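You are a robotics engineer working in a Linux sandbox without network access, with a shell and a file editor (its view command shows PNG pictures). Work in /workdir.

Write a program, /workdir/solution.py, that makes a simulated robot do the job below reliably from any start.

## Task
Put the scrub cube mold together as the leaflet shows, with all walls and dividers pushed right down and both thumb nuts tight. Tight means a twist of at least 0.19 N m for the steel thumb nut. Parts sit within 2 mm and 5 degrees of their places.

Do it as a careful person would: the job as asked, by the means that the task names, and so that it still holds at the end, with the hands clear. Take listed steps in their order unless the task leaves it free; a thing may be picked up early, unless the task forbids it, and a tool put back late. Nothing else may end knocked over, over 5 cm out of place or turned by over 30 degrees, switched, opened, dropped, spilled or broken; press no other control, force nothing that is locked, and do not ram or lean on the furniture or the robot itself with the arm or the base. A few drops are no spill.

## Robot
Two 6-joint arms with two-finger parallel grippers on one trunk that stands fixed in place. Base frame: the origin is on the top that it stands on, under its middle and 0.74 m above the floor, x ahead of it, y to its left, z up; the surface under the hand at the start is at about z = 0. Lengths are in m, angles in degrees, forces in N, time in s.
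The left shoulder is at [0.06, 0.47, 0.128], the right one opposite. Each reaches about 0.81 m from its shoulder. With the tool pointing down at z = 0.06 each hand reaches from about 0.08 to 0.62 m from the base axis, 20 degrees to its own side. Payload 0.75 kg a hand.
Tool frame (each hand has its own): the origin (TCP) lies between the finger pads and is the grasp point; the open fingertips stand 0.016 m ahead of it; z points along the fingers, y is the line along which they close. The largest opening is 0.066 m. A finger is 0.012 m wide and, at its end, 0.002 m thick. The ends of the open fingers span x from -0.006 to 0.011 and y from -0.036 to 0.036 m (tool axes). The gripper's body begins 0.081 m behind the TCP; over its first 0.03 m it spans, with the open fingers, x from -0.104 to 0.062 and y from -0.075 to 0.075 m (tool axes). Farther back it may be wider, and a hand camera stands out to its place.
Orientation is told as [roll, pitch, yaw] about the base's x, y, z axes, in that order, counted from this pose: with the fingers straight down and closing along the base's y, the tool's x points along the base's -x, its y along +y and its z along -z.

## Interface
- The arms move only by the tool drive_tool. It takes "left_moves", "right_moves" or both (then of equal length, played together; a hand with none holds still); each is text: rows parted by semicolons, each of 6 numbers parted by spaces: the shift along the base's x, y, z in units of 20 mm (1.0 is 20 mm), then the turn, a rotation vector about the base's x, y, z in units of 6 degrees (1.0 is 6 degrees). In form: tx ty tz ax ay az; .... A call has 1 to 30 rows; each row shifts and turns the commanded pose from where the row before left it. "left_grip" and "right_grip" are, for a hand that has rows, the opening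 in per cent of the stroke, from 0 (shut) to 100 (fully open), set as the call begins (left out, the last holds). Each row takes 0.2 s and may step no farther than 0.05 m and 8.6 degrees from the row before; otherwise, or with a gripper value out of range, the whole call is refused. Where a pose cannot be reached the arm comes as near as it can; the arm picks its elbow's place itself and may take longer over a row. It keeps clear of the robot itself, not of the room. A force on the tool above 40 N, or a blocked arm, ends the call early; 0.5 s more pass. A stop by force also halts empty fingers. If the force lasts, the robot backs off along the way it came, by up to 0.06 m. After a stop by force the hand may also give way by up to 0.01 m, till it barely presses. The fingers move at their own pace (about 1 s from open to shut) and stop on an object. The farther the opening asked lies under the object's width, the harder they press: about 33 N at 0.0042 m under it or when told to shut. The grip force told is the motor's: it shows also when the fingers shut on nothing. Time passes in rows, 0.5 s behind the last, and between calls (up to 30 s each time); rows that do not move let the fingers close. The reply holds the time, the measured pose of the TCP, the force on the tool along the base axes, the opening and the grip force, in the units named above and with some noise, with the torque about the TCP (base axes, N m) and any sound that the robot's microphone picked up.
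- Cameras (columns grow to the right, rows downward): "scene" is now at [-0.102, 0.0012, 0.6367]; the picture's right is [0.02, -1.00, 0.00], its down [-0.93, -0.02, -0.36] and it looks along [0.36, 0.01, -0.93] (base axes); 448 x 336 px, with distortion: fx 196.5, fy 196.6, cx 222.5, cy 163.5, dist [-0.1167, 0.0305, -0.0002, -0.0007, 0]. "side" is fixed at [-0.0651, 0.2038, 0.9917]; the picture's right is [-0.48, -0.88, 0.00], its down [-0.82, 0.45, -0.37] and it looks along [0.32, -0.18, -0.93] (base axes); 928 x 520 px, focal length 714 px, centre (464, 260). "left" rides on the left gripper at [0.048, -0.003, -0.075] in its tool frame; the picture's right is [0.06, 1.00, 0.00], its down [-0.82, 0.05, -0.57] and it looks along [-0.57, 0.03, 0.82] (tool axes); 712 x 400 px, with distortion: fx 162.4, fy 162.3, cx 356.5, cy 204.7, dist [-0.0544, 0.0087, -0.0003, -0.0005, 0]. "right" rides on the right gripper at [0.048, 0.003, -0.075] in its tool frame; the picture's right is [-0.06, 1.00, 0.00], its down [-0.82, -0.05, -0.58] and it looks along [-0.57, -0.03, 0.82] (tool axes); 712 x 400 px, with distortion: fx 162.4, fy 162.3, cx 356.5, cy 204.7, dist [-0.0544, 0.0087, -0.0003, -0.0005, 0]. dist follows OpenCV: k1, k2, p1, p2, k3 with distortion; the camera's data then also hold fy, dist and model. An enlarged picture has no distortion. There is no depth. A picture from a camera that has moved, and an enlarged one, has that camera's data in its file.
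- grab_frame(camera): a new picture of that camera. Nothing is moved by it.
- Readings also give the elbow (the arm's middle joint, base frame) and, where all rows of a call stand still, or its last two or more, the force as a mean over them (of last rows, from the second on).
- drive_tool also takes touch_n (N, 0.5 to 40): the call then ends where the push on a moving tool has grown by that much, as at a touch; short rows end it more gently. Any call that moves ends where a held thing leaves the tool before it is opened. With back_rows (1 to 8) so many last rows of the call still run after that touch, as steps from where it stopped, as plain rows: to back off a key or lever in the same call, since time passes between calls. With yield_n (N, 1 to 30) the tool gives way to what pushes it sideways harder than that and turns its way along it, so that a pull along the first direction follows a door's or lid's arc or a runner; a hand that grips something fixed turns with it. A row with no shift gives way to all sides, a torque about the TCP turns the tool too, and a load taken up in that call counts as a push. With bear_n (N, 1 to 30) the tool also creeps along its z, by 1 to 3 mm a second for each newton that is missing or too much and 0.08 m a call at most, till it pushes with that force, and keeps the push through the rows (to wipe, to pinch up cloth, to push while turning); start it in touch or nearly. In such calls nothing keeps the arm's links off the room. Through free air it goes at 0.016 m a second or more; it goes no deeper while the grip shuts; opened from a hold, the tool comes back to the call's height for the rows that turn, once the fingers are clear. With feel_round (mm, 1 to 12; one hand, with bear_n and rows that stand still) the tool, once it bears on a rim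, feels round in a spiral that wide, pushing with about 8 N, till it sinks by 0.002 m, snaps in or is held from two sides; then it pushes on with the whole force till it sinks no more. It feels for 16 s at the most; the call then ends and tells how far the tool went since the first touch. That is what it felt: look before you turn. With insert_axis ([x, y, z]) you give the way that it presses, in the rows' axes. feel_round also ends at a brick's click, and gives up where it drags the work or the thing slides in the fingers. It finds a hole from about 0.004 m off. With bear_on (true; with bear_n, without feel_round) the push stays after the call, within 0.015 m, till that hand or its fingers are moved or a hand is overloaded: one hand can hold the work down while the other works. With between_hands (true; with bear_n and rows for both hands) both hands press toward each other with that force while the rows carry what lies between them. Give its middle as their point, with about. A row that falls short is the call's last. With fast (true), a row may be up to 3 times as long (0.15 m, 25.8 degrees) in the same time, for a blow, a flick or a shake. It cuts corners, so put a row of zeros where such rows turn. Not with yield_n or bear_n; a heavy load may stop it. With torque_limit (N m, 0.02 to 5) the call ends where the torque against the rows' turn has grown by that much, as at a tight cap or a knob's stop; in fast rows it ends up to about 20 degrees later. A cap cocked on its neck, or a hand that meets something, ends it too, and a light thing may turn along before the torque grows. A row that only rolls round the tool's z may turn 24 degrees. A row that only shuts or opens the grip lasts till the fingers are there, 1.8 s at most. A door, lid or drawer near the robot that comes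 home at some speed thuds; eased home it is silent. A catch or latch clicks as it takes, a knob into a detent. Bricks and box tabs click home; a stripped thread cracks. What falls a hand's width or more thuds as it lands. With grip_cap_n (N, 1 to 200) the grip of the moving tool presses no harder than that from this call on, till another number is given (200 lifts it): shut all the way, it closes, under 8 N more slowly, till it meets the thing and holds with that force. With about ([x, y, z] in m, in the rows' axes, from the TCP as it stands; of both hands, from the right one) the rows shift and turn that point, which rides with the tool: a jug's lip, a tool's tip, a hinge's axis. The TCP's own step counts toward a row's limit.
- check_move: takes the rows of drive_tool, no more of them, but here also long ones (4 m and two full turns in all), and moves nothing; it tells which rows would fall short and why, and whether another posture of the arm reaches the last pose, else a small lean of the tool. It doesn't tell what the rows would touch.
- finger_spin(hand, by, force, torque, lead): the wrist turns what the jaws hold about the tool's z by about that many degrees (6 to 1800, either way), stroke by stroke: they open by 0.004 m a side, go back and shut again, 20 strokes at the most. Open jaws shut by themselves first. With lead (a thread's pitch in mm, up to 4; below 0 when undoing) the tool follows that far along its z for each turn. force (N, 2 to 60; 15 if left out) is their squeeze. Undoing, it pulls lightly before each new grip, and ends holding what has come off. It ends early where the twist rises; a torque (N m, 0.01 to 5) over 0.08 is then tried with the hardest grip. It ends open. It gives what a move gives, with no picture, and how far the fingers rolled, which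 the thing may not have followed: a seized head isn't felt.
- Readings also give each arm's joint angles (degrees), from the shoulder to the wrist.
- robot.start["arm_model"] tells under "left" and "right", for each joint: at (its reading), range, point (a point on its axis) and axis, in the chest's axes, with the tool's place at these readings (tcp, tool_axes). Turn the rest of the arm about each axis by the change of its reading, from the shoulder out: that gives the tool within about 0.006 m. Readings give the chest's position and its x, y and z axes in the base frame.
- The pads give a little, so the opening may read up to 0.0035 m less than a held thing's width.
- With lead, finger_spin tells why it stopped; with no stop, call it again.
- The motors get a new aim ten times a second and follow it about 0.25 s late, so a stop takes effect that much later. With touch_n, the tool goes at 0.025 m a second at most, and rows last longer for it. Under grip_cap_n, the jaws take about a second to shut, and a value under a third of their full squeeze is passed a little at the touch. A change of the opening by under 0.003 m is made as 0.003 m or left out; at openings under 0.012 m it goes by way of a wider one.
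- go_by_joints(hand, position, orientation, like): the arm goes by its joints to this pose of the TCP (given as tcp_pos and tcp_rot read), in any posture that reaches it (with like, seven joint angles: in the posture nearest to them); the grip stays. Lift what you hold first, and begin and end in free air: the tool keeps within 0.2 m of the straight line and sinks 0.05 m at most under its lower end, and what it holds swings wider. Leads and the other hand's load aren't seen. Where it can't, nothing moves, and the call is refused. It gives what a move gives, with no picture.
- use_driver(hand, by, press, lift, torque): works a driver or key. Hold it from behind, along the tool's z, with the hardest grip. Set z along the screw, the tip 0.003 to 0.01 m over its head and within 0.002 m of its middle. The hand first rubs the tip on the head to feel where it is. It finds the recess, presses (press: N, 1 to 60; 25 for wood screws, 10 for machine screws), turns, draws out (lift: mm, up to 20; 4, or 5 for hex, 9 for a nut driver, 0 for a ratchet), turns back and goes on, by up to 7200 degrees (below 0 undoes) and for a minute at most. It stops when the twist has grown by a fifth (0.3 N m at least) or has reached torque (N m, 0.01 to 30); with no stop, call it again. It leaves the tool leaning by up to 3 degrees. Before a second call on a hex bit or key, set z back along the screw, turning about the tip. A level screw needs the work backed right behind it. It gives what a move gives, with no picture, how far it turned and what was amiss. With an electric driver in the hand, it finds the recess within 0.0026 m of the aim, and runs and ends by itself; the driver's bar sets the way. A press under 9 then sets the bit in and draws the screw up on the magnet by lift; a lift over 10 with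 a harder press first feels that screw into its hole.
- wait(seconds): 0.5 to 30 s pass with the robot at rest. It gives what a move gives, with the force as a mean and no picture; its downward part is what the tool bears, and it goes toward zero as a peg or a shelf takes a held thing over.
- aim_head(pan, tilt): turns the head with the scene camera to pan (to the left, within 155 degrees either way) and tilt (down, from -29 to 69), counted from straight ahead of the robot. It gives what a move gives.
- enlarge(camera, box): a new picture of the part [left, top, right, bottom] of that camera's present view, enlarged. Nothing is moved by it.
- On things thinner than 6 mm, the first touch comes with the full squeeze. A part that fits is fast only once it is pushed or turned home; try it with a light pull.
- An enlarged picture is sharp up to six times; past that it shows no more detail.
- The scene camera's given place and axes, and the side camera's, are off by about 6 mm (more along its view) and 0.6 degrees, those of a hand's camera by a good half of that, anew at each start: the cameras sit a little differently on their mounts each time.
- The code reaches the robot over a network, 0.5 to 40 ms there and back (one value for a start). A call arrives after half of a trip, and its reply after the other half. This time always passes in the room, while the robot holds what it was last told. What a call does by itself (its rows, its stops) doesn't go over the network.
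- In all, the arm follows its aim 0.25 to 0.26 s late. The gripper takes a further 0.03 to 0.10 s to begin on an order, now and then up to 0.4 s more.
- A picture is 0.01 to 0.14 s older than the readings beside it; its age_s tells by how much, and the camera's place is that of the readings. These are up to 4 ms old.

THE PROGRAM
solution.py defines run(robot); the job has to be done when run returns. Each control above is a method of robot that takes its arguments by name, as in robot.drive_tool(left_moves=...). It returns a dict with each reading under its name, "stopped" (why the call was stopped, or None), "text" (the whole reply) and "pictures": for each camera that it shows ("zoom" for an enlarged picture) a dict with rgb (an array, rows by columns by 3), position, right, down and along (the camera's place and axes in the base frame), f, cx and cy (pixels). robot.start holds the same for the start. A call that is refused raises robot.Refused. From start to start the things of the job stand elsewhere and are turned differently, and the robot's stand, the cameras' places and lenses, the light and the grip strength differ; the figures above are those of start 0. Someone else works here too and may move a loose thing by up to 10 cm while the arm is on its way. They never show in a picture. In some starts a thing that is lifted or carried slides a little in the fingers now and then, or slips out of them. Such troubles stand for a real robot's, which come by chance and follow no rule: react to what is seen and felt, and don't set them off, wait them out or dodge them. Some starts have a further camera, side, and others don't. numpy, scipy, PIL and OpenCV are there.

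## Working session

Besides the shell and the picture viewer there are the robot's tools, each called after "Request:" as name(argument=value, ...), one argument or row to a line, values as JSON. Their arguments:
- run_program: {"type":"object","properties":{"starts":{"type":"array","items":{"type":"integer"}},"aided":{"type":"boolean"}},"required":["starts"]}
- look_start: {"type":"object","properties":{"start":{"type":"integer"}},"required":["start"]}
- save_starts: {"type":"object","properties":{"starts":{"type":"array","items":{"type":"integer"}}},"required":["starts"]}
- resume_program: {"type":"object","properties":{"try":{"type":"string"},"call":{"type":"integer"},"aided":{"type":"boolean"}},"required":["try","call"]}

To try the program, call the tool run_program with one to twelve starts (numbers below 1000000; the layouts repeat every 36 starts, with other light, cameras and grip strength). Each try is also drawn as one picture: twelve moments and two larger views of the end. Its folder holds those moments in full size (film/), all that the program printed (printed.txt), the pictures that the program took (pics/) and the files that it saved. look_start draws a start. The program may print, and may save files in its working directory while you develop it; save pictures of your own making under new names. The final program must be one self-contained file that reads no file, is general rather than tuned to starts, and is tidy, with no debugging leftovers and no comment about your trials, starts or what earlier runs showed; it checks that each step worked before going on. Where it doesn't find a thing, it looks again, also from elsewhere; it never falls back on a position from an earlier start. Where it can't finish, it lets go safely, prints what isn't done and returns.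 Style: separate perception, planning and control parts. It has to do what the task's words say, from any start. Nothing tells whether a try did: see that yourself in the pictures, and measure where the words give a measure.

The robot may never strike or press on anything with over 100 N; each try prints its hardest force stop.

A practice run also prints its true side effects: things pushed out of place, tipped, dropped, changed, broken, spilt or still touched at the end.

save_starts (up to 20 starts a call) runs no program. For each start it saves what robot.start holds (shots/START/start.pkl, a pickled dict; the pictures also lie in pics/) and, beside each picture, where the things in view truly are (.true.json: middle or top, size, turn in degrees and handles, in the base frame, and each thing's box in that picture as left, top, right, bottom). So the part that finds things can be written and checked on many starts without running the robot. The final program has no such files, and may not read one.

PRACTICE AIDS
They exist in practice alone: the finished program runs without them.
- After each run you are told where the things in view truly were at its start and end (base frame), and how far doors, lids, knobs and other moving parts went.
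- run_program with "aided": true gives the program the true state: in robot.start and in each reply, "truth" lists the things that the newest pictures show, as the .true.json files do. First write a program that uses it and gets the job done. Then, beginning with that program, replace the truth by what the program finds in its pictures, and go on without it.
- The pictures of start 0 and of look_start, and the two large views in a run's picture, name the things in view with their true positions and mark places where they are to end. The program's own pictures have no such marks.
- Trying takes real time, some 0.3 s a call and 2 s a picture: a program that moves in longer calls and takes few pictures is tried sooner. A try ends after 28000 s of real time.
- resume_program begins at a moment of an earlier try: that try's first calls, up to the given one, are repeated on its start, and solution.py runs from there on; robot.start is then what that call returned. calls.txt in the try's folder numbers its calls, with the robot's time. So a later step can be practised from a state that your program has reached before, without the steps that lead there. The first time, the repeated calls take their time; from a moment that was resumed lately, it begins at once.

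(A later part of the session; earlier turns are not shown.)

```bash
cd /workdir; cat src/45_plan.py src/50_arm.py
```

```text
# ======================================================================
# Planning: the leaflet's steps, and how each part is taken
# ======================================================================

class Step:
    """A step of the leaflet, in mm: the part's places on the base, the heights above them
    at which it can catch on something, and where it is pinched."""

    def __init__(self, shape, places, height, ledges, grip_at, grip_depth):
        self.shape, self.ledges = shape, np.array(ledges) * MM
        self.entry = self.ledges[0]
        self.places = [flat_pose(x * MM, y * MM, height * MM, yaw * DEG) for x, y, yaw in places]
        self.grip_points, self.grip_depth = [X * x * MM + Z * shape.size[2] / 2 for x in grip_at], grip_depth * MM
        self.in_grooves = shape not in (LONG_WALL, NUT)

    def free_places(self, kit):
        return [place for place in self.places
                if not any(np.allclose(place[:3, 3], seat[:3, 3]) for seat in kit.placed.values())]

    def has_entered(self, part, seat):
        """Whether the part is on its stud or in its grooves, on the way down to the seat."""
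        offset = inverse(seat) @ part.pose
        in_line = offset[2, 2] > np.cos(12 * DEG) and (self.shape is NUT or offset[0, 0] > np.cos(12 * DEG))
        higher_end = offset[2, 3] + abs(offset[2, 0]) * self.shape.size[0] / 2
        return in_line and norm(offset[:2, 3]) < 5 * MM and higher_end < self.entry - 3 * MM


STEPS = [
    Step(LONG_WALL, [(0, 63, 0), (0, -63, 180)], 35.5, (52.5, 40, 4, 0), [17.5, -17.5], 16),
    Step(SHORT_WALL, [(74.5, 0, -90), (-74.5, 0, 90)], 37.5, (36, 0), [0, -35, 35], 16),
    Step(NUT, [(17.5, 66, 0), (-17.5, -66, 0)], 63.5, (12.5, 5.5), [0], 6),
    Step(LONG_DIVIDER, [(0, 17.5, 0), (0, -17.5, 0)], 41.5, (36, 0), [-13, 13], 15),
    Step(SHORT_DIVIDER, [(35, 0, 90), (0, 0, 90), (-35, 0, 90)], 41.5, (36, 22, 0), [0], 15),
]
HAND_OUTLINE = np.array([(-125, 22, -110), (-125, -22, -110), (-102, 22, -83), (-102, -22, -83), (62, 0, -75),
                         *itertools.product((-30, 30), (-77, 77), [-76])]) * MM
FINGER_SECTIONS = np.array([(16, 2, -2, 9), (12, 3, -3, 10), (0, 9, -8, 12), (-10, 13, -12, 14), (-20, 17, -16, 16),
                            (-30, 21, -20, 20), (-42, 28, -30, 28)]) * MM      # z, thickness, back, front
FULL_REACH = 0.597
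NUT_IN_HAND = np.array([1.0, 0, 13.5]) * MM      # on the pads, and close to the wrist's axis
HANDS_APART = 0.039                              # along a part that both hands hold


def same_looks(shape):
    """The turns about its upright axis that leave a part as it was."""
    count = {NUT: 12, LONG_DIVIDER: 2, SHORT_DIVIDER: 2}.get(shape, 1)
    return [flat_pose(0, 0, 0, 2 * np.pi * k / count) for k in range(count)]


def quarters_fallen(part):
    """By how many quarter turns about its length the part's z would come to point most nearly up."""
    return round(np.arctan2(-part.pose[2, 1], part.pose[2, 2]) / (np.pi / 2))


def resting_turn(part):
    return pose(rotation=turn(X * quarters_fallen(part) * np.pi / 2))


def pinch(point, depth, yaw, lean=0.0, pad=PAD):
    """The pose of a hand whose pads reach that deep past a point on a part's top."""
    return downward(point, yaw) @ pose(rotation=turn(Y * lean)) @ pose(Z * depth - pad)


def pinches(point, depth, narrow=False):
    """Poses of the hand, with their costs, whose tapering fingers pass a part's top evenly about the point.
    Leaning lengthens the reach; in a narrow place the fingers then have to pinch less deep."""
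    for yaw, lean in itertools.product((0, np.pi), range(-35, 31, 5)):
        less = narrow * max(abs(lean + 5) - 25, 0) * 0.4 * MM
        hand = pinch(point - X * np.cos(yaw) * 1.3 * MM, depth - less, yaw, lean * DEG)
        yield hand, (lean / (14 if lean > 0 else 10)) ** 2


def grips(step, point):
    """Poses of the hand in the part's frame by which it can be put in, with their costs."""
    if step.shape is NUT:
        return [(pinch(point, step.grip_depth, yaw * DEG, 0, NUT_IN_HAND), 0) for yaw in range(0, 360, 15)]
    off_centre = norm(point - step.grip_points[0]) > 0.03
    narrow = step.shape is SHORT_DIVIDER or off_centre
    return [(grip, cost + 3 * off_centre) for grip, cost in pinches(point, step.grip_depth, narrow)]


def pinched_width(shape, grip):
    return shape.size[np.argmax(np.abs(grip[:3, 1]))]


def opening_for(width):
    return width + (0.02 if width < 0.03 else 0.014)


def finger_room(width):
    """Points of the room that the fingers need to open round that width and close on it, section by section."""
    return np.array([[(x, side * y, z) for x in np.linspace(back, front, 7)
                      for y in np.linspace(width / 2 + 2 * MM, opening_for(width) / 2 + thick, 5)]
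                     for side in (1, -1) for z, thick, back, front in FINGER_SECTIONS])


def posture_cost(arm, kit, hand, outline=HAND_OUTLINE):
    """How awkward a pose of the hand is: arm stretched, joints near their ends, hand near the leaflet
    or so near the arm's own foot that the robot holds it back."""
    stretch = arm.stretch(hand)
    if stretch > FULL_REACH:
        return np.inf
    joints = arm.joints_for(hand)
    room = np.minimum(joints - arm.chain.limits[:, 0], arm.chain.limits[:, 1] - joints).min()
    if room < 4 * DEG or norm(step_between(arm.calibration.hand(joints), hand)) > 1e-3:
        return np.inf
    _, y, z = apply(inverse(kit.board.pose) @ hand, outline).T
    near_leaflet = (y - BOARD.size[1] / 2 - 0.4 * z).max()
    x, y, z = (apply(arm.chain.forward(joints)[0], outline) - arm.chain.points[1]).T
    near_foot = (np.interp(z, [-0.028, 0.007], [0.137, 0.09]) - np.hypot(x, y)).max()
    excess = np.maximum([stretch - 0.555, near_leaflet, near_foot], 0) / [0.018, 0.005, 0.004]
    return excess @ excess + (10 * DEG / room) ** 2


def taking_cost(arm, kit, part, grip):
    """How awkward it is to take the part where it is, with what would be in the open hand's way
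    and how like the grip is to those that have been tried there."""
    hand, fingers = part.pose @ grip, finger_room(pinched_width(part.shape, grip))
    outline = np.concatenate([*fingers, HAND_OUTLINE])
    depths = np.max([body.depths(apply(hand, outline)) for body in [kit.board, *kit.bodies(but=[part])]], axis=0)
    deepest = np.maximum.reduceat(depths, np.arange(0, len(outline), fingers.shape[1]))
    hits = np.clip(deepest / MM + 1, 0, 5).sum()
    changes = [step_between(hand, tried) / np.repeat([0.02, 25 * DEG], 3) for tried in arm.tried_grips]
    repeats = sum(4 * np.exp(-change @ change) for change in changes)
    tips = fingers[fingers[..., 2] > -0.025]
    return posture_cost(arm, kit, shifted(hand, Z * 0.012), np.r_[tips, HAND_OUTLINE]) + hits + repeats


class Offer:
    """How one arm takes up a fallen part, and the pose in which it holds it out to the other arm."""

    def __init__(self, grip=None, meeting=None, cost=np.inf):
        self.grip, self.meeting, self.cost = grip, meeting, cost


def giving_grips(part, x, side):
    """Grips from above on a fallen part, with their costs, that do not lean away from that side.
    A shallow one serves where something lies beside the part."""
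    resting = resting_turn(part)
    height = np.abs(resting[:3, 2]) @ part.shape.size
    for most, extra in ((0.016, 0), (0.001, 4)):
        for grip, cost in pinches(X * x + Z * height / 2, np.clip(height - 4 * MM, 0, most)):
            if side * grip[0, 2] < 0.01 and abs(grip[0, 2]) < 25 * min(height, most):
                yield resting @ grip, cost + extra


def best_offer(giver, kit, part, free_point, side):
    """The giver pinches the part to one side of the point that it leaves free."""
    quarters, best, x = abs(quarters_fallen(part)), Offer(), free_point[0] + side * HANDS_APART
    if abs(x) > part.shape.size[0] / 2 - 0.012:
        return best
    tipped = pose((0.26, 0, 0.09 + 0.05 * quarters), turn(X * giver.sign * quarters * np.pi / 4))
    for meeting in (tipped, tipped @ flat_pose(0, 0, 0, np.pi)):
        if (meeting @ resting_turn(part))[1, 2] * giver.sign > 0.5:
            for grip, cost in giving_grips(part, x, side):
                cost += taking_cost(giver, kit, part, grip) + posture_cost(giver, kit, meeting @ grip)
                cost += (x / 0.05) ** 2
                best = Offer(grip, meeting, cost) if cost < best.cost else best
    return best


def upturned_nut_takings(arm, giver, kit, step, nut):
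    """The giver points the nut at the other arm, which takes it with its fingers crosswise to the giver's."""
    top = step.grip_points[0]
    givings = [resting_turn(nut) @ pinch(top, 0.0105, yaw * DEG) for yaw in range(0, 360, 15)]
    cost, giving = min(((taking_cost(giver, kit, nut, grip), grip) for grip in givings), key=lambda entry: entry[0])
    held_out = pose((0.26, 0, 0.19), turn(-X * giver.sign * np.pi / 2) @ DOWNWARD)
    offer = Offer(giving, held_out @ inverse(giving), cost)
    return [(grip, cost + posture_cost(arm, kit, offer.meeting @ grip), offer)
            for grip, _ in grips(step, top) if abs(grip[:3, 1] @ giving[:3, 1]) < 0.1]


def takings(arm, other, kit, step, part):
    """The ways in which the arm can come to hold the part: grip, cost and the other arm's offer if one is needed."""
    if part.shape is NUT and quarters_fallen(part):
        yield from upturned_nut_takings(arm, other, kit, step, part)
        return
    for point in step.grip_points:
        if not quarters_fallen(part):
            yield from ((grip, cost + taking_cost(arm, kit, part, grip), None) for grip, cost in grips(step, point))
            continue
        for side in (1, -1):
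            offer = best_offer(other, kit, part, point, side)
            for grip, cost in grips(step, point):
                if offer.cost < np.inf and side * grip[0, 2] > -0.01:
                    yield grip, cost + offer.cost + posture_cost(arm, kit, offer.meeting @ grip), offer


class Move:
    """Which arm takes which part, how, and to which seat."""

    def __init__(self, step, part, seat, arm=None, grip=None, offer=None, cost=np.inf):
        self.step, self.part, self.seat = step, part, seat
        self.arm, self.grip, self.offer, self.cost = arm, grip, offer, cost


def best_moves(arms, kit, step, part):
    """The easiest move of the part to each of the free places."""
    ways = [(arm, *way) for arm, other in (arms, arms[::-1]) for way in takings(arm, other, kit, step, part)]
    for place in step.free_places(kit):
        best = Move(step, part, place)
        seats = [place @ spin for spin in same_looks(step.shape)]
        entered = [seat for seat in seats if step.has_entered(part, kit.base.pose @ seat)]
        for (arm, grip, cost, offer), seat in itertools.product(sorted(ways, key=lambda way: way[2]), entered or seats):
            if cost < best.cost:
                cost += posture_cost(arm, kit, shifted(kit.base.pose @ seat @ grip, Z * (step.entry + 0.016)))
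                best = Move(step, part, seat, arm, grip, offer, cost) if cost < best.cost else best
        best.cost -= 500 * bool(entered)
        yield best


def next_move(arms, kit, step):
    """The first move of the easiest way to share out the step's loose parts. What lies on the mold goes first,
    and walls go first to the outer places, which only one arm reaches."""
    def rank(move):
        outward = 0 if step.shape.thin else abs((kit.base.pose @ move.seat)[1, 3])
        on_mold = kit.base.covers(move.part.corners()).mean() ** 0.25
        return move.cost - 200 * on_mold - 50 * outward

    moves = [list(best_moves(arms, kit, step, part)) for part in kit.loose if part.shape is step.shape]
    shares = ([options[place] for options, place in zip(moves, order)]
              for order in itertools.permutations(range(len(step.free_places(kit)))))
    share = min(shares, key=lambda chosen: sum(min(move.cost, 1e3) for move in chosen))
    return min((move for move in share if move.arm), key=rank, default=None)


def seat_of(move, kit):
    """Where the part belongs now: parts in grooves follow the walls that take their ends."""
    seat = kit.base.pose @ move.seat
    if not move.step.in_grooves:
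        return seat
    half, shifts = move.part.shape.size[0] / 2, []
    walls = [part for part in kit.placed if part.shape in (LONG_WALL, SHORT_WALL)]
    for end in apply(seat, [-X * half, X * half]):
        in_wall = {wall: apply(inverse(kit.base.pose @ kit.placed[wall]), end) for wall in walls
                   if abs(wall.pose[:3, 0] @ seat[:3, 0]) < 0.5}
        wall = min(in_wall, key=lambda candidate: abs(in_wall[candidate][1]))
        shifts.append((apply(wall.pose, in_wall[wall]) - end) @ seat[:3, :3])
    return seat @ flat_pose(*np.mean(shifts, axis=0)[:2], 0, (shifts[1][1] - shifts[0][1]) / (2 * half))


# ======================================================================
# Control: the arms
# ======================================================================

class Chain:
    """An arm's six joints as the robot's own model gives them."""
    USED = [0, 1, 3, 4, 5, 6]

    def __init__(self, model, chest):
        self.zero = np.radians(model["at"])[self.USED]
        self.limits = np.radians(model["range"])[self.USED]
        self.points = np.array(model["point"])[self.USED] + chest
        self.axes = unit(np.array(model["axis"])[self.USED])
        self.tool = pose(np.add(model["tcp"], chest), turn(turn_vector(np.transpose(model["tool_axes"]))))

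    def forward(self, joints):
        """The tool's pose and its rate of change with each joint."""
        frame, points, axes = np.eye(4), [], []
        for point, axis, angle in zip(self.points, self.axes, joints - self.zero):
            points.append(apply(frame, point))
            axes.append(frame[:3, :3] @ axis)
            frame = frame @ motion(np.r_[0, 0, 0, axis * angle], point)
        tool = frame @ self.tool
        return tool, np.c_[np.cross(axes, tool[:3, 3] - points), axes].T

    def solve(self, goal, joints):
        for _ in range(60):
            tool, rates = self.forward(joints)
            change = np.linalg.solve(rates.T @ rates + 1e-6 * np.eye(6), rates.T @ step_between(tool, goal))
            joints = joints + change * min(1, 0.5 / max(norm(change), 1e-9))
            if norm(change) < 1e-6:
                break
        return wrap(joints)


class Lead:
    """How far the motors' aims must lead: the joints sag under the arm's weight and rub against a change."""
    FRICTION = np.array([0.16, 0.39, 0.29, 0.18, 0.24, 0.22]) * DEG

    def __init__(self):
        self.learnt = np.zeros((2, 6))      # what has been lacking hereabouts: always, and in the sense of a change

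    @staticmethod
    def cases(change):
        return np.array([np.ones(6), np.tanh(change / (0.05 * DEG))])

    def aim(self, joints, change):
        upper_arm, forearm = np.sin(joints[1]), np.sin(joints[1] + joints[2])
        sag = np.array([0, 0.8 * upper_arm + 0.77 * forearm, 0.46 * forearm, 0, 0, 0]) * DEG
        return joints + ((self.learnt + [-sag, self.FRICTION + 0.32 * np.abs(sag)]) * self.cases(change)).sum(0)

    def learn(self, change, miss):
        self.learnt = np.clip(self.learnt + 0.3 * self.cases(change) * miss, -1.5 * self.FRICTION, 1.5 * self.FRICTION)

    def forget(self, change):
        self.learnt *= np.exp(-(change / (6 * DEG)) ** 2)


class Calibration:
    """Where the hand truly is for given joint readings, learnt from what its camera sees."""
    JOINTS = np.array([1.5, 1.2, 1.2, 3, 2.5, 3]) * DEG
    WRIST, STAND = spread(0.8, 0.4), spread([7, 7, 3], [0.3, 0.3, 0.8])
    UNEXPLAINED = spread(0.4, 0.12)

    def __init__(self, chain):
        self.chain, self.state, self.sightings = chain, np.zeros(18), []
        self.covariance = np.eye(18)

    def frames(self):
        wrist = stepped(np.eye(4), self.WRIST @ self.state[6:12])
        return motion(self.STAND @ self.state[12:], self.chain.tool[:3, 3]), wrist

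    def model(self, joints):
        stand, wrist = self.frames()
        tool, rates = self.chain.forward(joints + self.JOINTS * self.state[:6])
        lever = np.eye(6)
        lever[:3, 3:] = np.cross(np.eye(3), tool[:3, 3] - self.chain.tool[:3, 3]).T
        turned = np.kron(np.eye(2), tool[:3, :3])
        return stand @ tool @ wrist, np.c_[rates * self.JOINTS, turned @ self.WRIST, lever @ self.STAND]

    def hand(self, joints):
        return self.model(joints)[0]

    def tool_for(self, hand):
        stand, wrist = self.frames()
        return inverse(stand) @ hand @ inverse(wrist)

    def joints_for(self, hand, near):
        return wrap(self.chain.solve(self.tool_for(hand), near) - self.JOINTS * self.state[:6])

    def doubt(self, joints):
        rates = self.model(joints)[1]
        return np.linalg.cholesky(rates @ self.covariance @ rates.T + 6 * self.UNEXPLAINED ** 2)

    def learn(self, joints, hand, covariance):
        whiten = np.linalg.inv(np.linalg.cholesky(4 * covariance + self.UNEXPLAINED ** 2))
        self.sightings.append((joints, hand, whiten))
        for _ in range(2):
            normal, right = np.eye(18), -self.state
            for at, seen, weight in self.sightings:
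                expected, rates = self.model(at)
                miss, rates = weight @ step_between(expected, seen), weight @ rates
                trust = 1 / (1 + miss @ miss / 40) if len(self.sightings) > 4 else 1
                normal, right = normal + trust * rates.T @ rates, right + trust * rates.T @ miss
            self.covariance = np.linalg.inv(normal)
            self.state = self.state + self.covariance @ right


class Arm:
    """One arm. Its poses are those of the fingers in the room, not the motors' readings."""
    STROKE = 0.066
    ROW_UNITS = np.r_[[0.02] * 3, [6 * DEG] * 3]

    def __init__(self, robot, side):
        self.robot, self.side, self.sign = robot, side, 1 if side == "left" else -1
        self.chain = Chain(robot.start["arm_model"][side], robot.start["chest position"])
        self.calibration, self.lead = Calibration(self.chain), Lead()
        self.take_readings(robot.start)
        self.lens = robot.start["pictures"].get(side) or robot.grab_frame(camera=side)["pictures"][side]
        self.told_mount = self.mount = inverse(self.reading) @ camera_pose(self.lens)
        self.command = self.reading
        self.tried_grips = []
        self.part = None
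        self.hold = self.steady_hold = None      # the part's pose in the hand: as last seen, and since it last slid

    def take_readings(self, reply):
        angles = Rotation.from_euler("xyz", reply[self.side + "_tcp_rot"], degrees=True).as_matrix()
        self.joints = np.radians(reply[self.side + "_joint angles"])[Chain.USED]
        self.set_reading(pose(reply[self.side + "_tcp_pos"], angles @ DOWNWARD))
        self.opening = reply[self.side + "_width"]
        self.torque = np.array(reply[self.side + "_ft_torque"])

    def set_reading(self, reading):
        self.reading, self.joints = reading, self.chain.solve(reading, self.joints)

    def call(self, control, **arguments):
        reply = getattr(self.robot, control)(**arguments)
        self.take_readings(reply)
        return reply

    @property
    def hand(self):
        return self.calibration.hand(self.joints)

    def body(self):
        return Body(hand_shape(self.opening), self.hand)

    def load(self):
        self.part.pose = self.hand @ self.hold
        return self.part

    def wrist_from_shoulder(self, hand):
        return apply(hand @ inverse(self.chain.tool), self.chain.points[4]) - self.chain.points[1]

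    def stretch(self, hand):
        return norm(self.wrist_from_shoulder(self.calibration.tool_for(hand)))

    def within_reach(self, hand):
        """The pose, drawn toward the shoulder as far as the arm's length asks."""
        wrist = self.wrist_from_shoulder(self.calibration.tool_for(hand))
        excess = norm(wrist[:2]) - np.sqrt(FULL_REACH ** 2 - wrist[2] ** 2)
        return shifted(hand, -unit(wrist * [1, 1, 0]) * max(excess, 0))

    def joints_for(self, hand):
        """The joint readings for a pose, in the posture that the arm had at the start."""
        swing = wrap(heading(self.wrist_from_shoulder(hand)) - heading(self.wrist_from_shoulder(self.chain.tool)))
        near = self.chain.zero + np.eye(6)[0] * swing * self.chain.axes[0, 2]
        tool, rates = self.chain.forward(near)
        left_over = tool[:3, :3].T @ hand[:3, :3]
        roll = np.arctan2(left_over[1, 0] - left_over[0, 1], left_over[0, 0] + left_over[1, 1])
        near[5] += roll * rates[3:, 5] @ tool[:3, 2]
        return self.calibration.joints_for(hand, near)

    def picture(self, points, most=5.0):
        view = enlarged(self.robot, self.side, self.lens, apply(inverse(self.hand @ self.mount), points), most)
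        self.set_reading(view.pose @ inverse(self.told_mount))
        view.pose = self.hand @ self.mount
        return view

    def drive(self, rows, opening=None, **options):
        """Plays the rows; returns why they were stopped, or None."""
        if opening is not None:
            options[self.side + "_grip"] = float(np.clip(100 * opening / self.STROKE, 0, 100))
        for chunk in np.array_split(np.array(rows, float), -(-len(rows) // 30)):
            text = "; ".join(" ".join(f"{number:.5f}" for number in row / self.ROW_UNITS) for row in chunk)
            stopped = self.call("drive_tool", **{self.side + "_moves": text}, **options)["stopped"]
            if stopped:
                self.command = self.reading
                self.swing(self.joints)
                return stopped
            for row in chunk:
                self.command = stepped(self.command, row)
        return None

    def follow(self, path, **options):
        """Takes the joints through the path, a row for each of its points."""
        changes = np.diff([self.joints, *path], axis=0)
        self.lead.forget(changes.sum(0))
        aims = [self.command] + [self.chain.forward(joints)[0] for joints in map(self.lead.aim, path, changes)]
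        rows = []
        for row in map(step_between, aims, aims[1:]):
            count = int(max(norm(row[:3]) / 0.049, norm(row[3:]) / (8.5 * DEG))) + 1
            rows += [row / count] * count
        return self.drive(rows, **options)

    def straight_path(self, start, end, pace):
        """Joints that take the hand along a straight line, turning the way round that the wrist allows."""
        a, b = (self.chain.forward(joints)[0] for joints in (start, end))
        turns = [self.chain.forward(joints)[0] for joints in np.linspace(start, end, 5)]
        angle = sum(norm(step[3:]) for step in map(step_between, turns, turns[1:]))
        count = int(max(norm(b[:3, 3] - a[:3, 3]) / pace, angle / (7 * DEG))) + 1
        return [self.chain.solve(pose(position, self.chain.forward(joints)[0][:3, :3]), joints) for position, joints
                in zip(np.linspace(a[:3, 3], b[:3, 3], count + 1)[1:], np.linspace(start, end, count + 1)[1:])]

    def go(self, *goals, pace=0.025, free=False, **options):
        """Goes through the goals in straight lines, by pace a row. What a free move misses by is learnt."""
        stops = [self.joints] + [self.joints_for(self.within_reach(goal)) for goal in goals]
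        stopped = self.follow([joints for start, end in zip(stops, stops[1:])
                               for joints in self.straight_path(start, end, pace)], **options)
        if free and not stopped:
            self.lead.learn(stops[-1] - stops[-2], stops[-1] - self.joints)
        return stopped

    def miss(self, goal):
        return step_between(self.hand, goal)

    def swing(self, joints):
        """Has the robot take the joints there itself, which also sets its commanded pose afresh."""
        self.lead.forget(joints - self.joints)
        aim = self.chain.forward(self.lead.aim(joints, joints - self.joints))[0]
        angles = Rotation.from_matrix(aim[:3, :3] @ DOWNWARD).as_euler("xyz", degrees=True)
        try:
            reply = self.call("go_by_joints", hand=self.side, position=aim[:3, 3].tolist(),
                              orientation=angles.tolist(), like=np.insert(np.degrees(joints), 2, 0).tolist())
        except self.robot.Refused:
            return False
        self.command = self.reading if reply["stopped"] else aim
        return not reply["stopped"]

    def swing_to(self, goal):
        """A long way through free air with an empty hand."""
        if not self.swing(self.joints_for(self.within_reach(goal))):
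            self.go(goal)

    def roll_wrist(self, angle, pace=23 * DEG, **options):
        """Turns the hand about its own axis; positive is the way that drives a screw home."""
        count = max(1, int(np.ceil(abs(angle) / pace)))
        return self.drive([np.r_[0, 0, 0, self.command[:3, 2] * angle / count]] * count, **options)

    def wrist_room(self, sense):
        """How far the wrist can still roll in that sense."""
        joint_sense = sense * np.sign(self.chain.axes[5] @ self.chain.tool[:3, 2])
        return float(np.max(joint_sense * (self.chain.limits[5] - self.joints[5])))

    def set_fingers(self, opening):
        self.drive(np.zeros((1, 6)), opening)
```

```bash
cd /workdir; cat src/70_skills.py src/90_main.py
```

```text
# ======================================================================
# Control: taking, lowering and tightening
# ======================================================================

TIGHT = 0.19
CLEAR = 0.099          # the studs and all that is built stay under this height


class Trouble(Exception):
    """A move did not work out."""


class Handler:
    """Takes a part with one arm and one grip, and lets it go again."""

    def __init__(self, arm, other, kit, part, grip):
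        self.arm, self.other, self.kit, self.part, self.grip = arm, other, kit, part, grip
        self.width = pinched_width(part.shape, grip)
        self.origin = part.pose

    def go(self, *goals, **options):
        stopped = self.arm.go(*goals, **options)
        if stopped:
            raise Trouble(stopped)

    def line_up(self, goal):
        for _ in range(4):
            self.go(goal, pace=0.005, free=True)
            miss = self.arm.miss(goal)
            if norm(miss[:3] * [1, 1, 0.5]) < 0.8 * MM and norm(miss[3:]) < 0.5 * DEG:
                return

    def rise(self):
        """Straight up till the hand and its load are above everything."""
        arm = self.arm
        lift = CLEAR - (arm.load() if arm.part else arm.body()).corners()[:, 2].min()
        if lift > 0.004:
            self.go(shifted(arm.hand, Z * lift), pace=0.02)

    def surroundings(self):
        return self.kit.bodies(but=[self.part]) + [self.arm.body(), self.other.body()]

    def short_of_grip(self, distance):
        return self.part.pose @ self.grip @ pose(-Z * distance)

    def find_part(self, shift_mm, turn_deg, view=None):
        part = self.part
        self.kit.settle(part)
        level = part.pose[2, 2] > np.cos(3 * DEG)
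        doubts = ([shift_mm, shift_mm, 1], [1.2, 0.5, turn_deg]) if level else (shift_mm, 1.5 * turn_deg)
        view = view or close_view(self.arm, part, 2.5 * shift_mm * MM)
        if not measure_part([view], part, self.surroundings(), *doubts):
            raise Trouble(f"the {part.shape.name} is not where it was")

    def approach(self):
        """Looks at the part from close by; tells whether it is the way round that the grip was chosen for."""
        arm, above = self.arm, self.short_of_grip(0.07)
        above[2, 3] = max(above[2, 3], CLEAR + 0.02)
        arm.tried_grips.append(self.short_of_grip(0))
        self.rise()
        arm.swing_to(above)
        arm.set_fingers(opening_for(self.width))
        view = close_view(arm, self.part, 0.01)
        if is_other_way_round([view], self.part, self.surroundings()):
            return False
        self.find_part(3, 2, view)
        return True

    def pinches_part(self):
        return max(self.width - 0.0045, 0.0004) < self.arm.opening < self.width + 0.002

    def holds_part(self):
        return self.arm.part is not None and self.pinches_part()

    def take(self):
        arm = self.arm
        self.go(self.short_of_grip(0.028), pace=0.02)
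        self.find_part(1.5, 1)
        for _ in range(4):
            self.go(self.short_of_grip(0), pace=0.007, free=True)
            self.find_part(1, 1)
            miss = norm(arm.miss(self.short_of_grip(0))[:3])
            if miss < 1.5 * MM:
                break
        if miss > 6 * MM:
            raise Trouble(f"the hand does not get to the {self.part.shape.name}")
        arm.set_fingers(0)
        if not self.pinches_part():
            raise Trouble(f"the fingers did not close on the {self.part.shape.name}")
        arm.part, self.origin = self.part, self.part.pose
        arm.hold = arm.steady_hold = squared(inverse(arm.hand) @ self.part.pose)

    def check_hold(self, views):
        if not (self.pinches_part() and measure_hold(self.arm, self.kit, views)):
            raise Trouble(f"the {self.part.shape.name} is not seen in the fingers")

    def lift(self):
        self.go(shifted(self.arm.hand, Z * 0.02), pace=0.008)
        self.rise()
        self.check_hold([wide_view(self.arm)])

    def bring(self, goal):
        """Carries the part to a pose over everything, keeping it as level as it was on the way."""
        arm = self.arm
        self.rise()
        start = arm.load().pose
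        level = turn_upright(goal[:3, :3] @ start[2, :3]) @ goal[:3, :3]
        over = pose([*goal[:2, 3], max(goal[2, 3], start[2, 3])], level)
        self.go(over @ inverse(arm.hold), pose(over[:3, 3], goal[:3, :3]) @ inverse(arm.hold), pace=0.02)
        self.go(goal @ inverse(arm.hold), pace=0.008)

    def put_back(self):
        """Sets the part down where it stood. If it has swivelled in the fingers, the ground sets it straight."""
        straight = inverse(self.grip)
        on_pad = apply(inverse(self.arm.hold), PAD)
        hand = self.origin @ inverse(shifted(straight, PAD - apply(straight, on_pad)))
        self.bring(hand @ self.arm.hold)

    def open_fingers(self):
        if self.arm.part:
            self.arm.load()
        self.arm.follow([self.arm.joints] * 2, opening=max(self.width + 0.016, self.arm.opening))
        self.arm.part = None

    def let_go(self, distance=0.03):
        self.open_fingers()
        self.go(self.arm.hand @ pose(-Z * distance), pace=0.012)


class Fitter(Handler):
    """Puts a part on its seat, while the other hand's camera and the head's watch."""

    def __init__(self, move, other, kit, survey):
        super().__init__(move.arm, other, kit, move.part, move.grip)
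        self.move, self.step, self.watchers = move, move.step, [other, survey]

    def side_views(self):
        return side_views(self.watchers, [self.arm.body(), self.other.body()], self.kit, self.part)

    def look(self):
        """Measures the mold and the held part. The hand sees little of a part in grooves, so the watchers help."""
        arm, view = self.arm, wide_view(self.arm)
        if arm.part:
            arm.load()
        if not measure_mold(arm, self.kit, view):
            raise Trouble("the mold is not where it was")
        if arm.part:
            self.check_hold([view] + (self.side_views() if self.step.in_grooves else []))
        return view

    def foot(self):
        """The middle of the part's underside, as a frame of the part."""
        return pose(-Z * self.part.shape.size[2] / 2)

    def offset(self):
        """How far the part's underside is from its seat, in the seat's axes."""
        seat = seat_of(self.move, self.kit) @ self.foot()
        return step_between(np.eye(4), inverse(seat) @ self.part.pose @ self.foot())

    def end_heights(self):
        offset = self.offset()
        return offset[2] + np.array([1, -1]) * offset[4] * self.part.shape.size[0] / 2

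    def over_seat(self, height, x=0.0, y=0.0, dip=0.0):
        """The hand's pose that holds the part at a height over its seat; the end by the camera hangs lower by dip."""
        hold = self.arm.hold
        if -hold[2, 2] < np.cos(41 * DEG):
            raise Trouble(f"the {self.part.shape.name} has swivelled in the fingers")
        aim = pose((x, y, height), turn(Y * np.sign(hold[0, 0]) * dip / (self.part.shape.size[0] / 2)))
        return seat_of(self.move, self.kit) @ self.foot() @ aim @ inverse(hold @ self.foot())

    def has_entered(self):
        part = self.arm.load() if self.arm.part else self.part
        return self.step.has_entered(part, self.kit.base.pose @ self.move.seat)

    def carry(self):
        self.lift()
        self.rise()
        self.go(self.over_seat(CLEAR - (seat_of(self.move, self.kit) @ self.foot())[2, 3]), pace=0.03)
        self.look()
        self.go(self.over_seat(self.step.entry + 0.008), pace=0.012)

    def wiggle_down(self, high, low, swings, dip=0.0):
        """Sinks the part while swinging it to and fro, so that it finds its way in."""
        phases = np.linspace(0, 2 * np.pi * swings, 8 * swings + 1)
        spots = zip(np.linspace(high, low, len(phases)), MM * np.sin(phases / 2), 2 * MM * np.sin(phases))
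        self.go(*(self.over_seat(*spot, dip) for spot in spots), pace=0.02)

    def enter_grooves(self):
        """One end after the other."""
        entry, dip = self.step.entry, 1.4 * MM
        self.line_up(self.over_seat(entry + 6 * MM, dip=dip))
        self.line_up(self.over_seat(entry + 3 * MM, dip=dip))
        self.wiggle_down(entry + dip, entry - 5 * MM, 4, dip)

    def sink(self, height, gap, stalls):
        """A step down from a height that is gap above the next ledge. A caught part is eased and wiggled."""
        if stalls:
            self.line_up(self.over_seat(height + 2 * MM))
            self.wiggle_down(height, height - min(3 + 0.7 * stalls, 6.5) * MM, 2)
        elif gap > 0.009:
            self.go(self.over_seat(height - min(gap - 2 * MM, 0.005 + self.width / 3)), pace=0.004)
        else:
            ledge = height - max(gap, 0)
            self.line_up(self.over_seat(ledge + 1.5 * MM))
            self.go(self.over_seat(ledge - 3 * MM), pace=0.003)

    def lower(self):
        """Lets the part down step by step, with a look after each."""
        step, stalls, lowest = self.step, 0, np.inf
        for _ in range(45):
            self.look()
            ends = self.end_heights()
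            height = ends.mean()
            stalls = 0 if height < lowest - MM else stalls + 1
            lowest = lowest if stalls else height
            if ends.max() - step.ledges[-1] < 1.2 * MM or height - step.ledges[-1] < min(0.7 * stalls, 2.5) * MM:
                return
            outside = step.in_grooves and ends.max() > step.entry - 2 * MM
            binds = step.in_grooves and not outside and abs(self.offset()[4]) > 5 * DEG
            if binds or stalls > 6:
                break
            if outside:
                self.enter_grooves()
            else:
                gaps = height - step.ledges
                self.sink(height, gaps[gaps > -1.2 * MM].min(initial=gaps[-1]), stalls)
        raise Trouble(f"the {self.part.shape.name} does not go in")

    def fasten(self):
        """Presses the part home, then eases off."""
        self.go(self.over_seat(-0.007), pace=0.004)
        self.go(self.over_seat(-0.001), pace=0.01)

    def inspect(self, tolerance):
        """Looks at the mold from above and from the sides, and counts the part as placed if it is right down."""
        arm, kit, part = self.arm, self.kit, self.part
        self.go(pose(kit.base.centre + Z * 0.14 - 0.03 * arm.hand[:3, 0], arm.hand[:3, :3]), opening=arm.STROKE)
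        part.pose = seat_of(self.move, kit)
        view = self.look()
        part.pose = seat_of(self.move, kit)
        seen = measure_part([view] + self.side_views(), part, self.surroundings(), [0.5, 0.5, 1.5], [0.7, 1, 0.3])
        if not seen or self.end_heights().max() > tolerance or norm(self.offset()[:2]) > 2 * MM:
            raise Trouble(f"the {part.shape.name} is not right down")
        kit.place(part, self.move.seat)
        measure_play(arm, kit, view)


class NutFitter(Fitter):
    """Puts a nut on its stud and screws it tight."""

    def nut_height(self):
        """How far the nut is above its seat."""
        view = self.look()
        self.part.pose = shifted(seat_of(self.move, self.kit), Z * self.offset()[2])
        if not measure_part([view], self.part, self.surroundings(), [0.3, 0.3, 1], [1, 1, 0]):
            raise Trouble("the thumb nut is not seen on its stud")
        return self.offset()[2]

    def regrip(self, pad, room):
        """Takes the nut afresh at that point of the hand, with room for the wrist to turn it."""
        arm = self.arm
        self.open_fingers()
        arm.roll_wrist(min(max(arm.wrist_room(1) - room, 12 * DEG - arm.wrist_room(-1)), 0))
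        self.nut_height()
        top = apply(self.part.pose, self.step.grip_points[0])
        self.line_up(pinch(top, self.step.grip_depth, heading(-arm.hand[:3, 0]), 0, pad))
        arm.set_fingers(0)
        if not self.pinches_part():
            raise Trouble("the fingers did not close on the thumb nut")

    def run_down(self):
        """Runs the nut down its stud by whole turns of the wrist, till it resists."""
        arm = self.arm
        for _ in range(14):
            self.regrip(NUT_IN_HAND, 2 * np.pi)
            self.go(shifted(arm.hand, -Z * MM))
            pace = (23 if self.offset()[2] > 3.2 * MM else 12) * DEG
            if arm.roll_wrist(arm.wrist_room(1) - 12 * DEG, pace, torque_limit=0.11):
                return
        raise Trouble("the thumb nut does not run down")

    def twist_tight(self):
        """Twists on by small steps till the torque is well over tight, whatever friction adds to its reading."""
        arm, twists = self.arm, [0]
        self.regrip(PAD, 60 * DEG)
        start, pivot = arm.hand, self.part.centre
        for angle in np.arange(2.5, 30, 1.2) * DEG:
            self.go(motion(np.r_[0, 0, 0, -Z * angle], pivot) @ start)
            twists.append(arm.torque[2])
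            if np.mean(twists[-3:]) > TIGHT + 0.1:
                return True
        return np.mean(twists[-6:]) > TIGHT + 0.04

    def fasten(self):
        for _ in range(3):
            self.run_down()
            if self.twist_tight() and self.nut_height() < 1.5 * MM:
                return
        raise Trouble("the thumb nut does not get tight")


# ======================================================================
# The job
# ======================================================================

class Job:
    """Works through the leaflet; after each trouble it clears the hands, looks afresh and goes on."""
    SPARE_ATTEMPTS = 7

    def __init__(self, robot):
        self.troubles = (Trouble, robot.Refused)
        self.arms = [Arm(robot, "left"), Arm(robot, "right")]
        self.survey, self.kit, self.handlers = Survey(robot), None, []

    def rest_pose(self, arm):
        """Out of the other arm's way and of the head's sight, with the hand's camera toward the mold."""
        middle = self.kit.base.centre[1] if self.kit else 0.1
        return downward((0.35, middle + arm.sign * 0.46, 0.22), -arm.sign * 95 * DEG)

    def park(self, arm):
        if norm(arm.miss(self.rest_pose(arm))[:3]) > 0.03:
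            if arm.hand[2, 3] < CLEAR + 0.02:
                arm.go(shifted(arm.hand, Z * (CLEAR + 0.04 - arm.hand[2, 3])))
            arm.swing_to(self.rest_pose(arm))
            arm.set_fingers(arm.STROKE)

    def calibrate(self, arm):
        """Shows the hand's camera its own fingers, then the base from several sides."""
        def hover(x, y, z, yaw):
            arm.swing_to(downward(self.kit.base.centre + [x, y * arm.sign, z], yaw * arm.sign * DEG))
            arm.set_fingers(0.04)

        for height in (0.12, 0.09, 0.16):
            hover(0, 0.04, height, -90)
            if measure_fingers(arm):
                break
        for _ in range(3):
            for spot in ((0, 0.1, 0.18, -90), (-0.04, 0.05, 0.13, 0), (0, 0.02, 0.13, 70), (0.02, 0.05, 0.13, -160)):
                hover(*spot)
                measure_hand(arm, self.kit)
            self.park(arm)
            if len(arm.calibration.sightings) >= 4:
                return
            self.find_mold()
        raise Trouble(f"the {arm.side} hand's camera does not find the base")

    def find_mold(self):
        if not self.survey.find_mold(self.kit):
            raise Trouble("the mold is not to be seen")

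    def prepare(self):
        for arm in self.arms:
            self.park(arm)
        self.kit = self.survey.find_kit()
        if not self.kit:
            raise Trouble("the mold's base is not to be seen")
        for step in STEPS:
            self.survey.find_parts(self.kit, step.shape, len(step.places))
        for arm in self.arms:
            self.calibrate(arm)

    def hand_over(self, giver, taker, meeting):
        """The giver holds a fallen part out with its top toward the taker, who sets it upright."""
        giver.lift()
        giver.bring(meeting)
        giver.check_hold([wide_view(giver.arm)])
        if not taker.approach():
            raise Trouble(f"the {giver.part.shape.name} is the other way round")
        taker.take()
        taker.origin = flat_pose(*giver.origin[:2, 3], BOARD.size[2] + taker.part.shape.size[2] / 2,
                                 heading(giver.origin[:3, 0]))
        giver.let_go(0.08)
        self.park(giver.arm)
        taker.bring(pose(meeting[:3, 3], turn_upright(meeting[:3, 2]) @ meeting[:3, :3]))

    def insert(self, fitter):
        """Carries and lowers the part; while it stays in the hand, that is tried again after a look from the head."""
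        for last in (False, False, True):
            try:
                if not fitter.has_entered():
                    fitter.carry()
                return fitter.lower()
            except Trouble as trouble:
                if last or fitter.has_entered() or not fitter.holds_part():
                    raise
                print(f"Trying again: {trouble}.")
            fitter.rise()
            aside = self.kit.base.centre + [-0.03, 0.27 * fitter.arm.sign, 0.17]
            fitter.go(pose(aside, fitter.arm.hand[:3, :3]))
            self.find_mold()

    def make(self, move):
        other = self.arms[move.arm is self.arms[0]]
        fitter = (NutFitter if move.part.shape is NUT else Fitter)(move, other, self.kit, self.survey)
        picker = Handler(other, move.arm, self.kit, move.part, move.offer.grip) if move.offer else fitter
        self.handlers, pressed_before = [fitter, picker], fitter.has_entered()
        self.park(picker.other)
        if not picker.approach():
            return
        picker.take()
        if move.offer:
            self.hand_over(picker, fitter, move.offer.meeting)
        self.insert(fitter)
        fitter.fasten()
        fitter.let_go()
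        fitter.inspect((2 if pressed_before else 1.3) * MM)

    def clear_hands(self):
        """Leaves a part that has entered where it is, sets any other back, and parks both arms."""
        while self.handlers:
            handler = self.handlers.pop(0)
            if norm(handler.arm.miss(self.rest_pose(handler.arm))[:3]) < 0.03:
                continue
            for _ in range(3):
                with contextlib.suppress(*self.troubles):
                    if handler.holds_part() and not (isinstance(handler, Fitter) and handler.has_entered()):
                        handler.put_back()
                    break
            with contextlib.suppress(*self.troubles):
                handler.let_go(0.05)
            self.park(handler.arm)
        for arm in self.arms:
            self.park(arm)

    def look_afresh(self, step):
        self.find_mold()
        free = step.free_places(self.kit)
        hints = [part.pose for part in self.kit.loose if part.shape is step.shape]
        hints += [shifted(self.kit.base.pose @ place, Z * height) for place in free for height in {0, *step.ledges}]
        views = side_views(self.arms, [], self.kit, self.kit.board)
        self.survey.find_parts(self.kit, step.shape, len(free), hints, views)

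    def do_step(self, step):
        attempts = len(step.places) + self.SPARE_ATTEMPTS
        while step.free_places(self.kit):
            attempts -= 1
            if attempts < 0:
                raise Trouble(f"a {step.shape.name} could not be put in")
            try:
                move = next_move(self.arms, self.kit, step)
                if not move:
                    raise Trouble(f"no {step.shape.name} is in sight and in reach")
                self.make(move)
            except self.troubles as trouble:
                print(f"Looking afresh: {trouble}.")
                self.clear_hands()
                self.look_afresh(step)

    def missing(self):
        counts = [(len(step.free_places(self.kit) if self.kit else step.places), step.shape.name) for step in STEPS]
        return ", ".join(f"{count} x {name}" for count, name in counts if count)


def run(robot):
    job = Job(robot)
    try:
        job.prepare()
        for step in STEPS:
            job.do_step(step)
        print("The mold is put together: walls and dividers are right down and both nuts are tight.")
    except job.troubles as trouble:
        print(f"Stopped, as {trouble}. Not done: {job.missing()}.")
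    with contextlib.suppress(*job.troubles):
        job.clear_hands()
```

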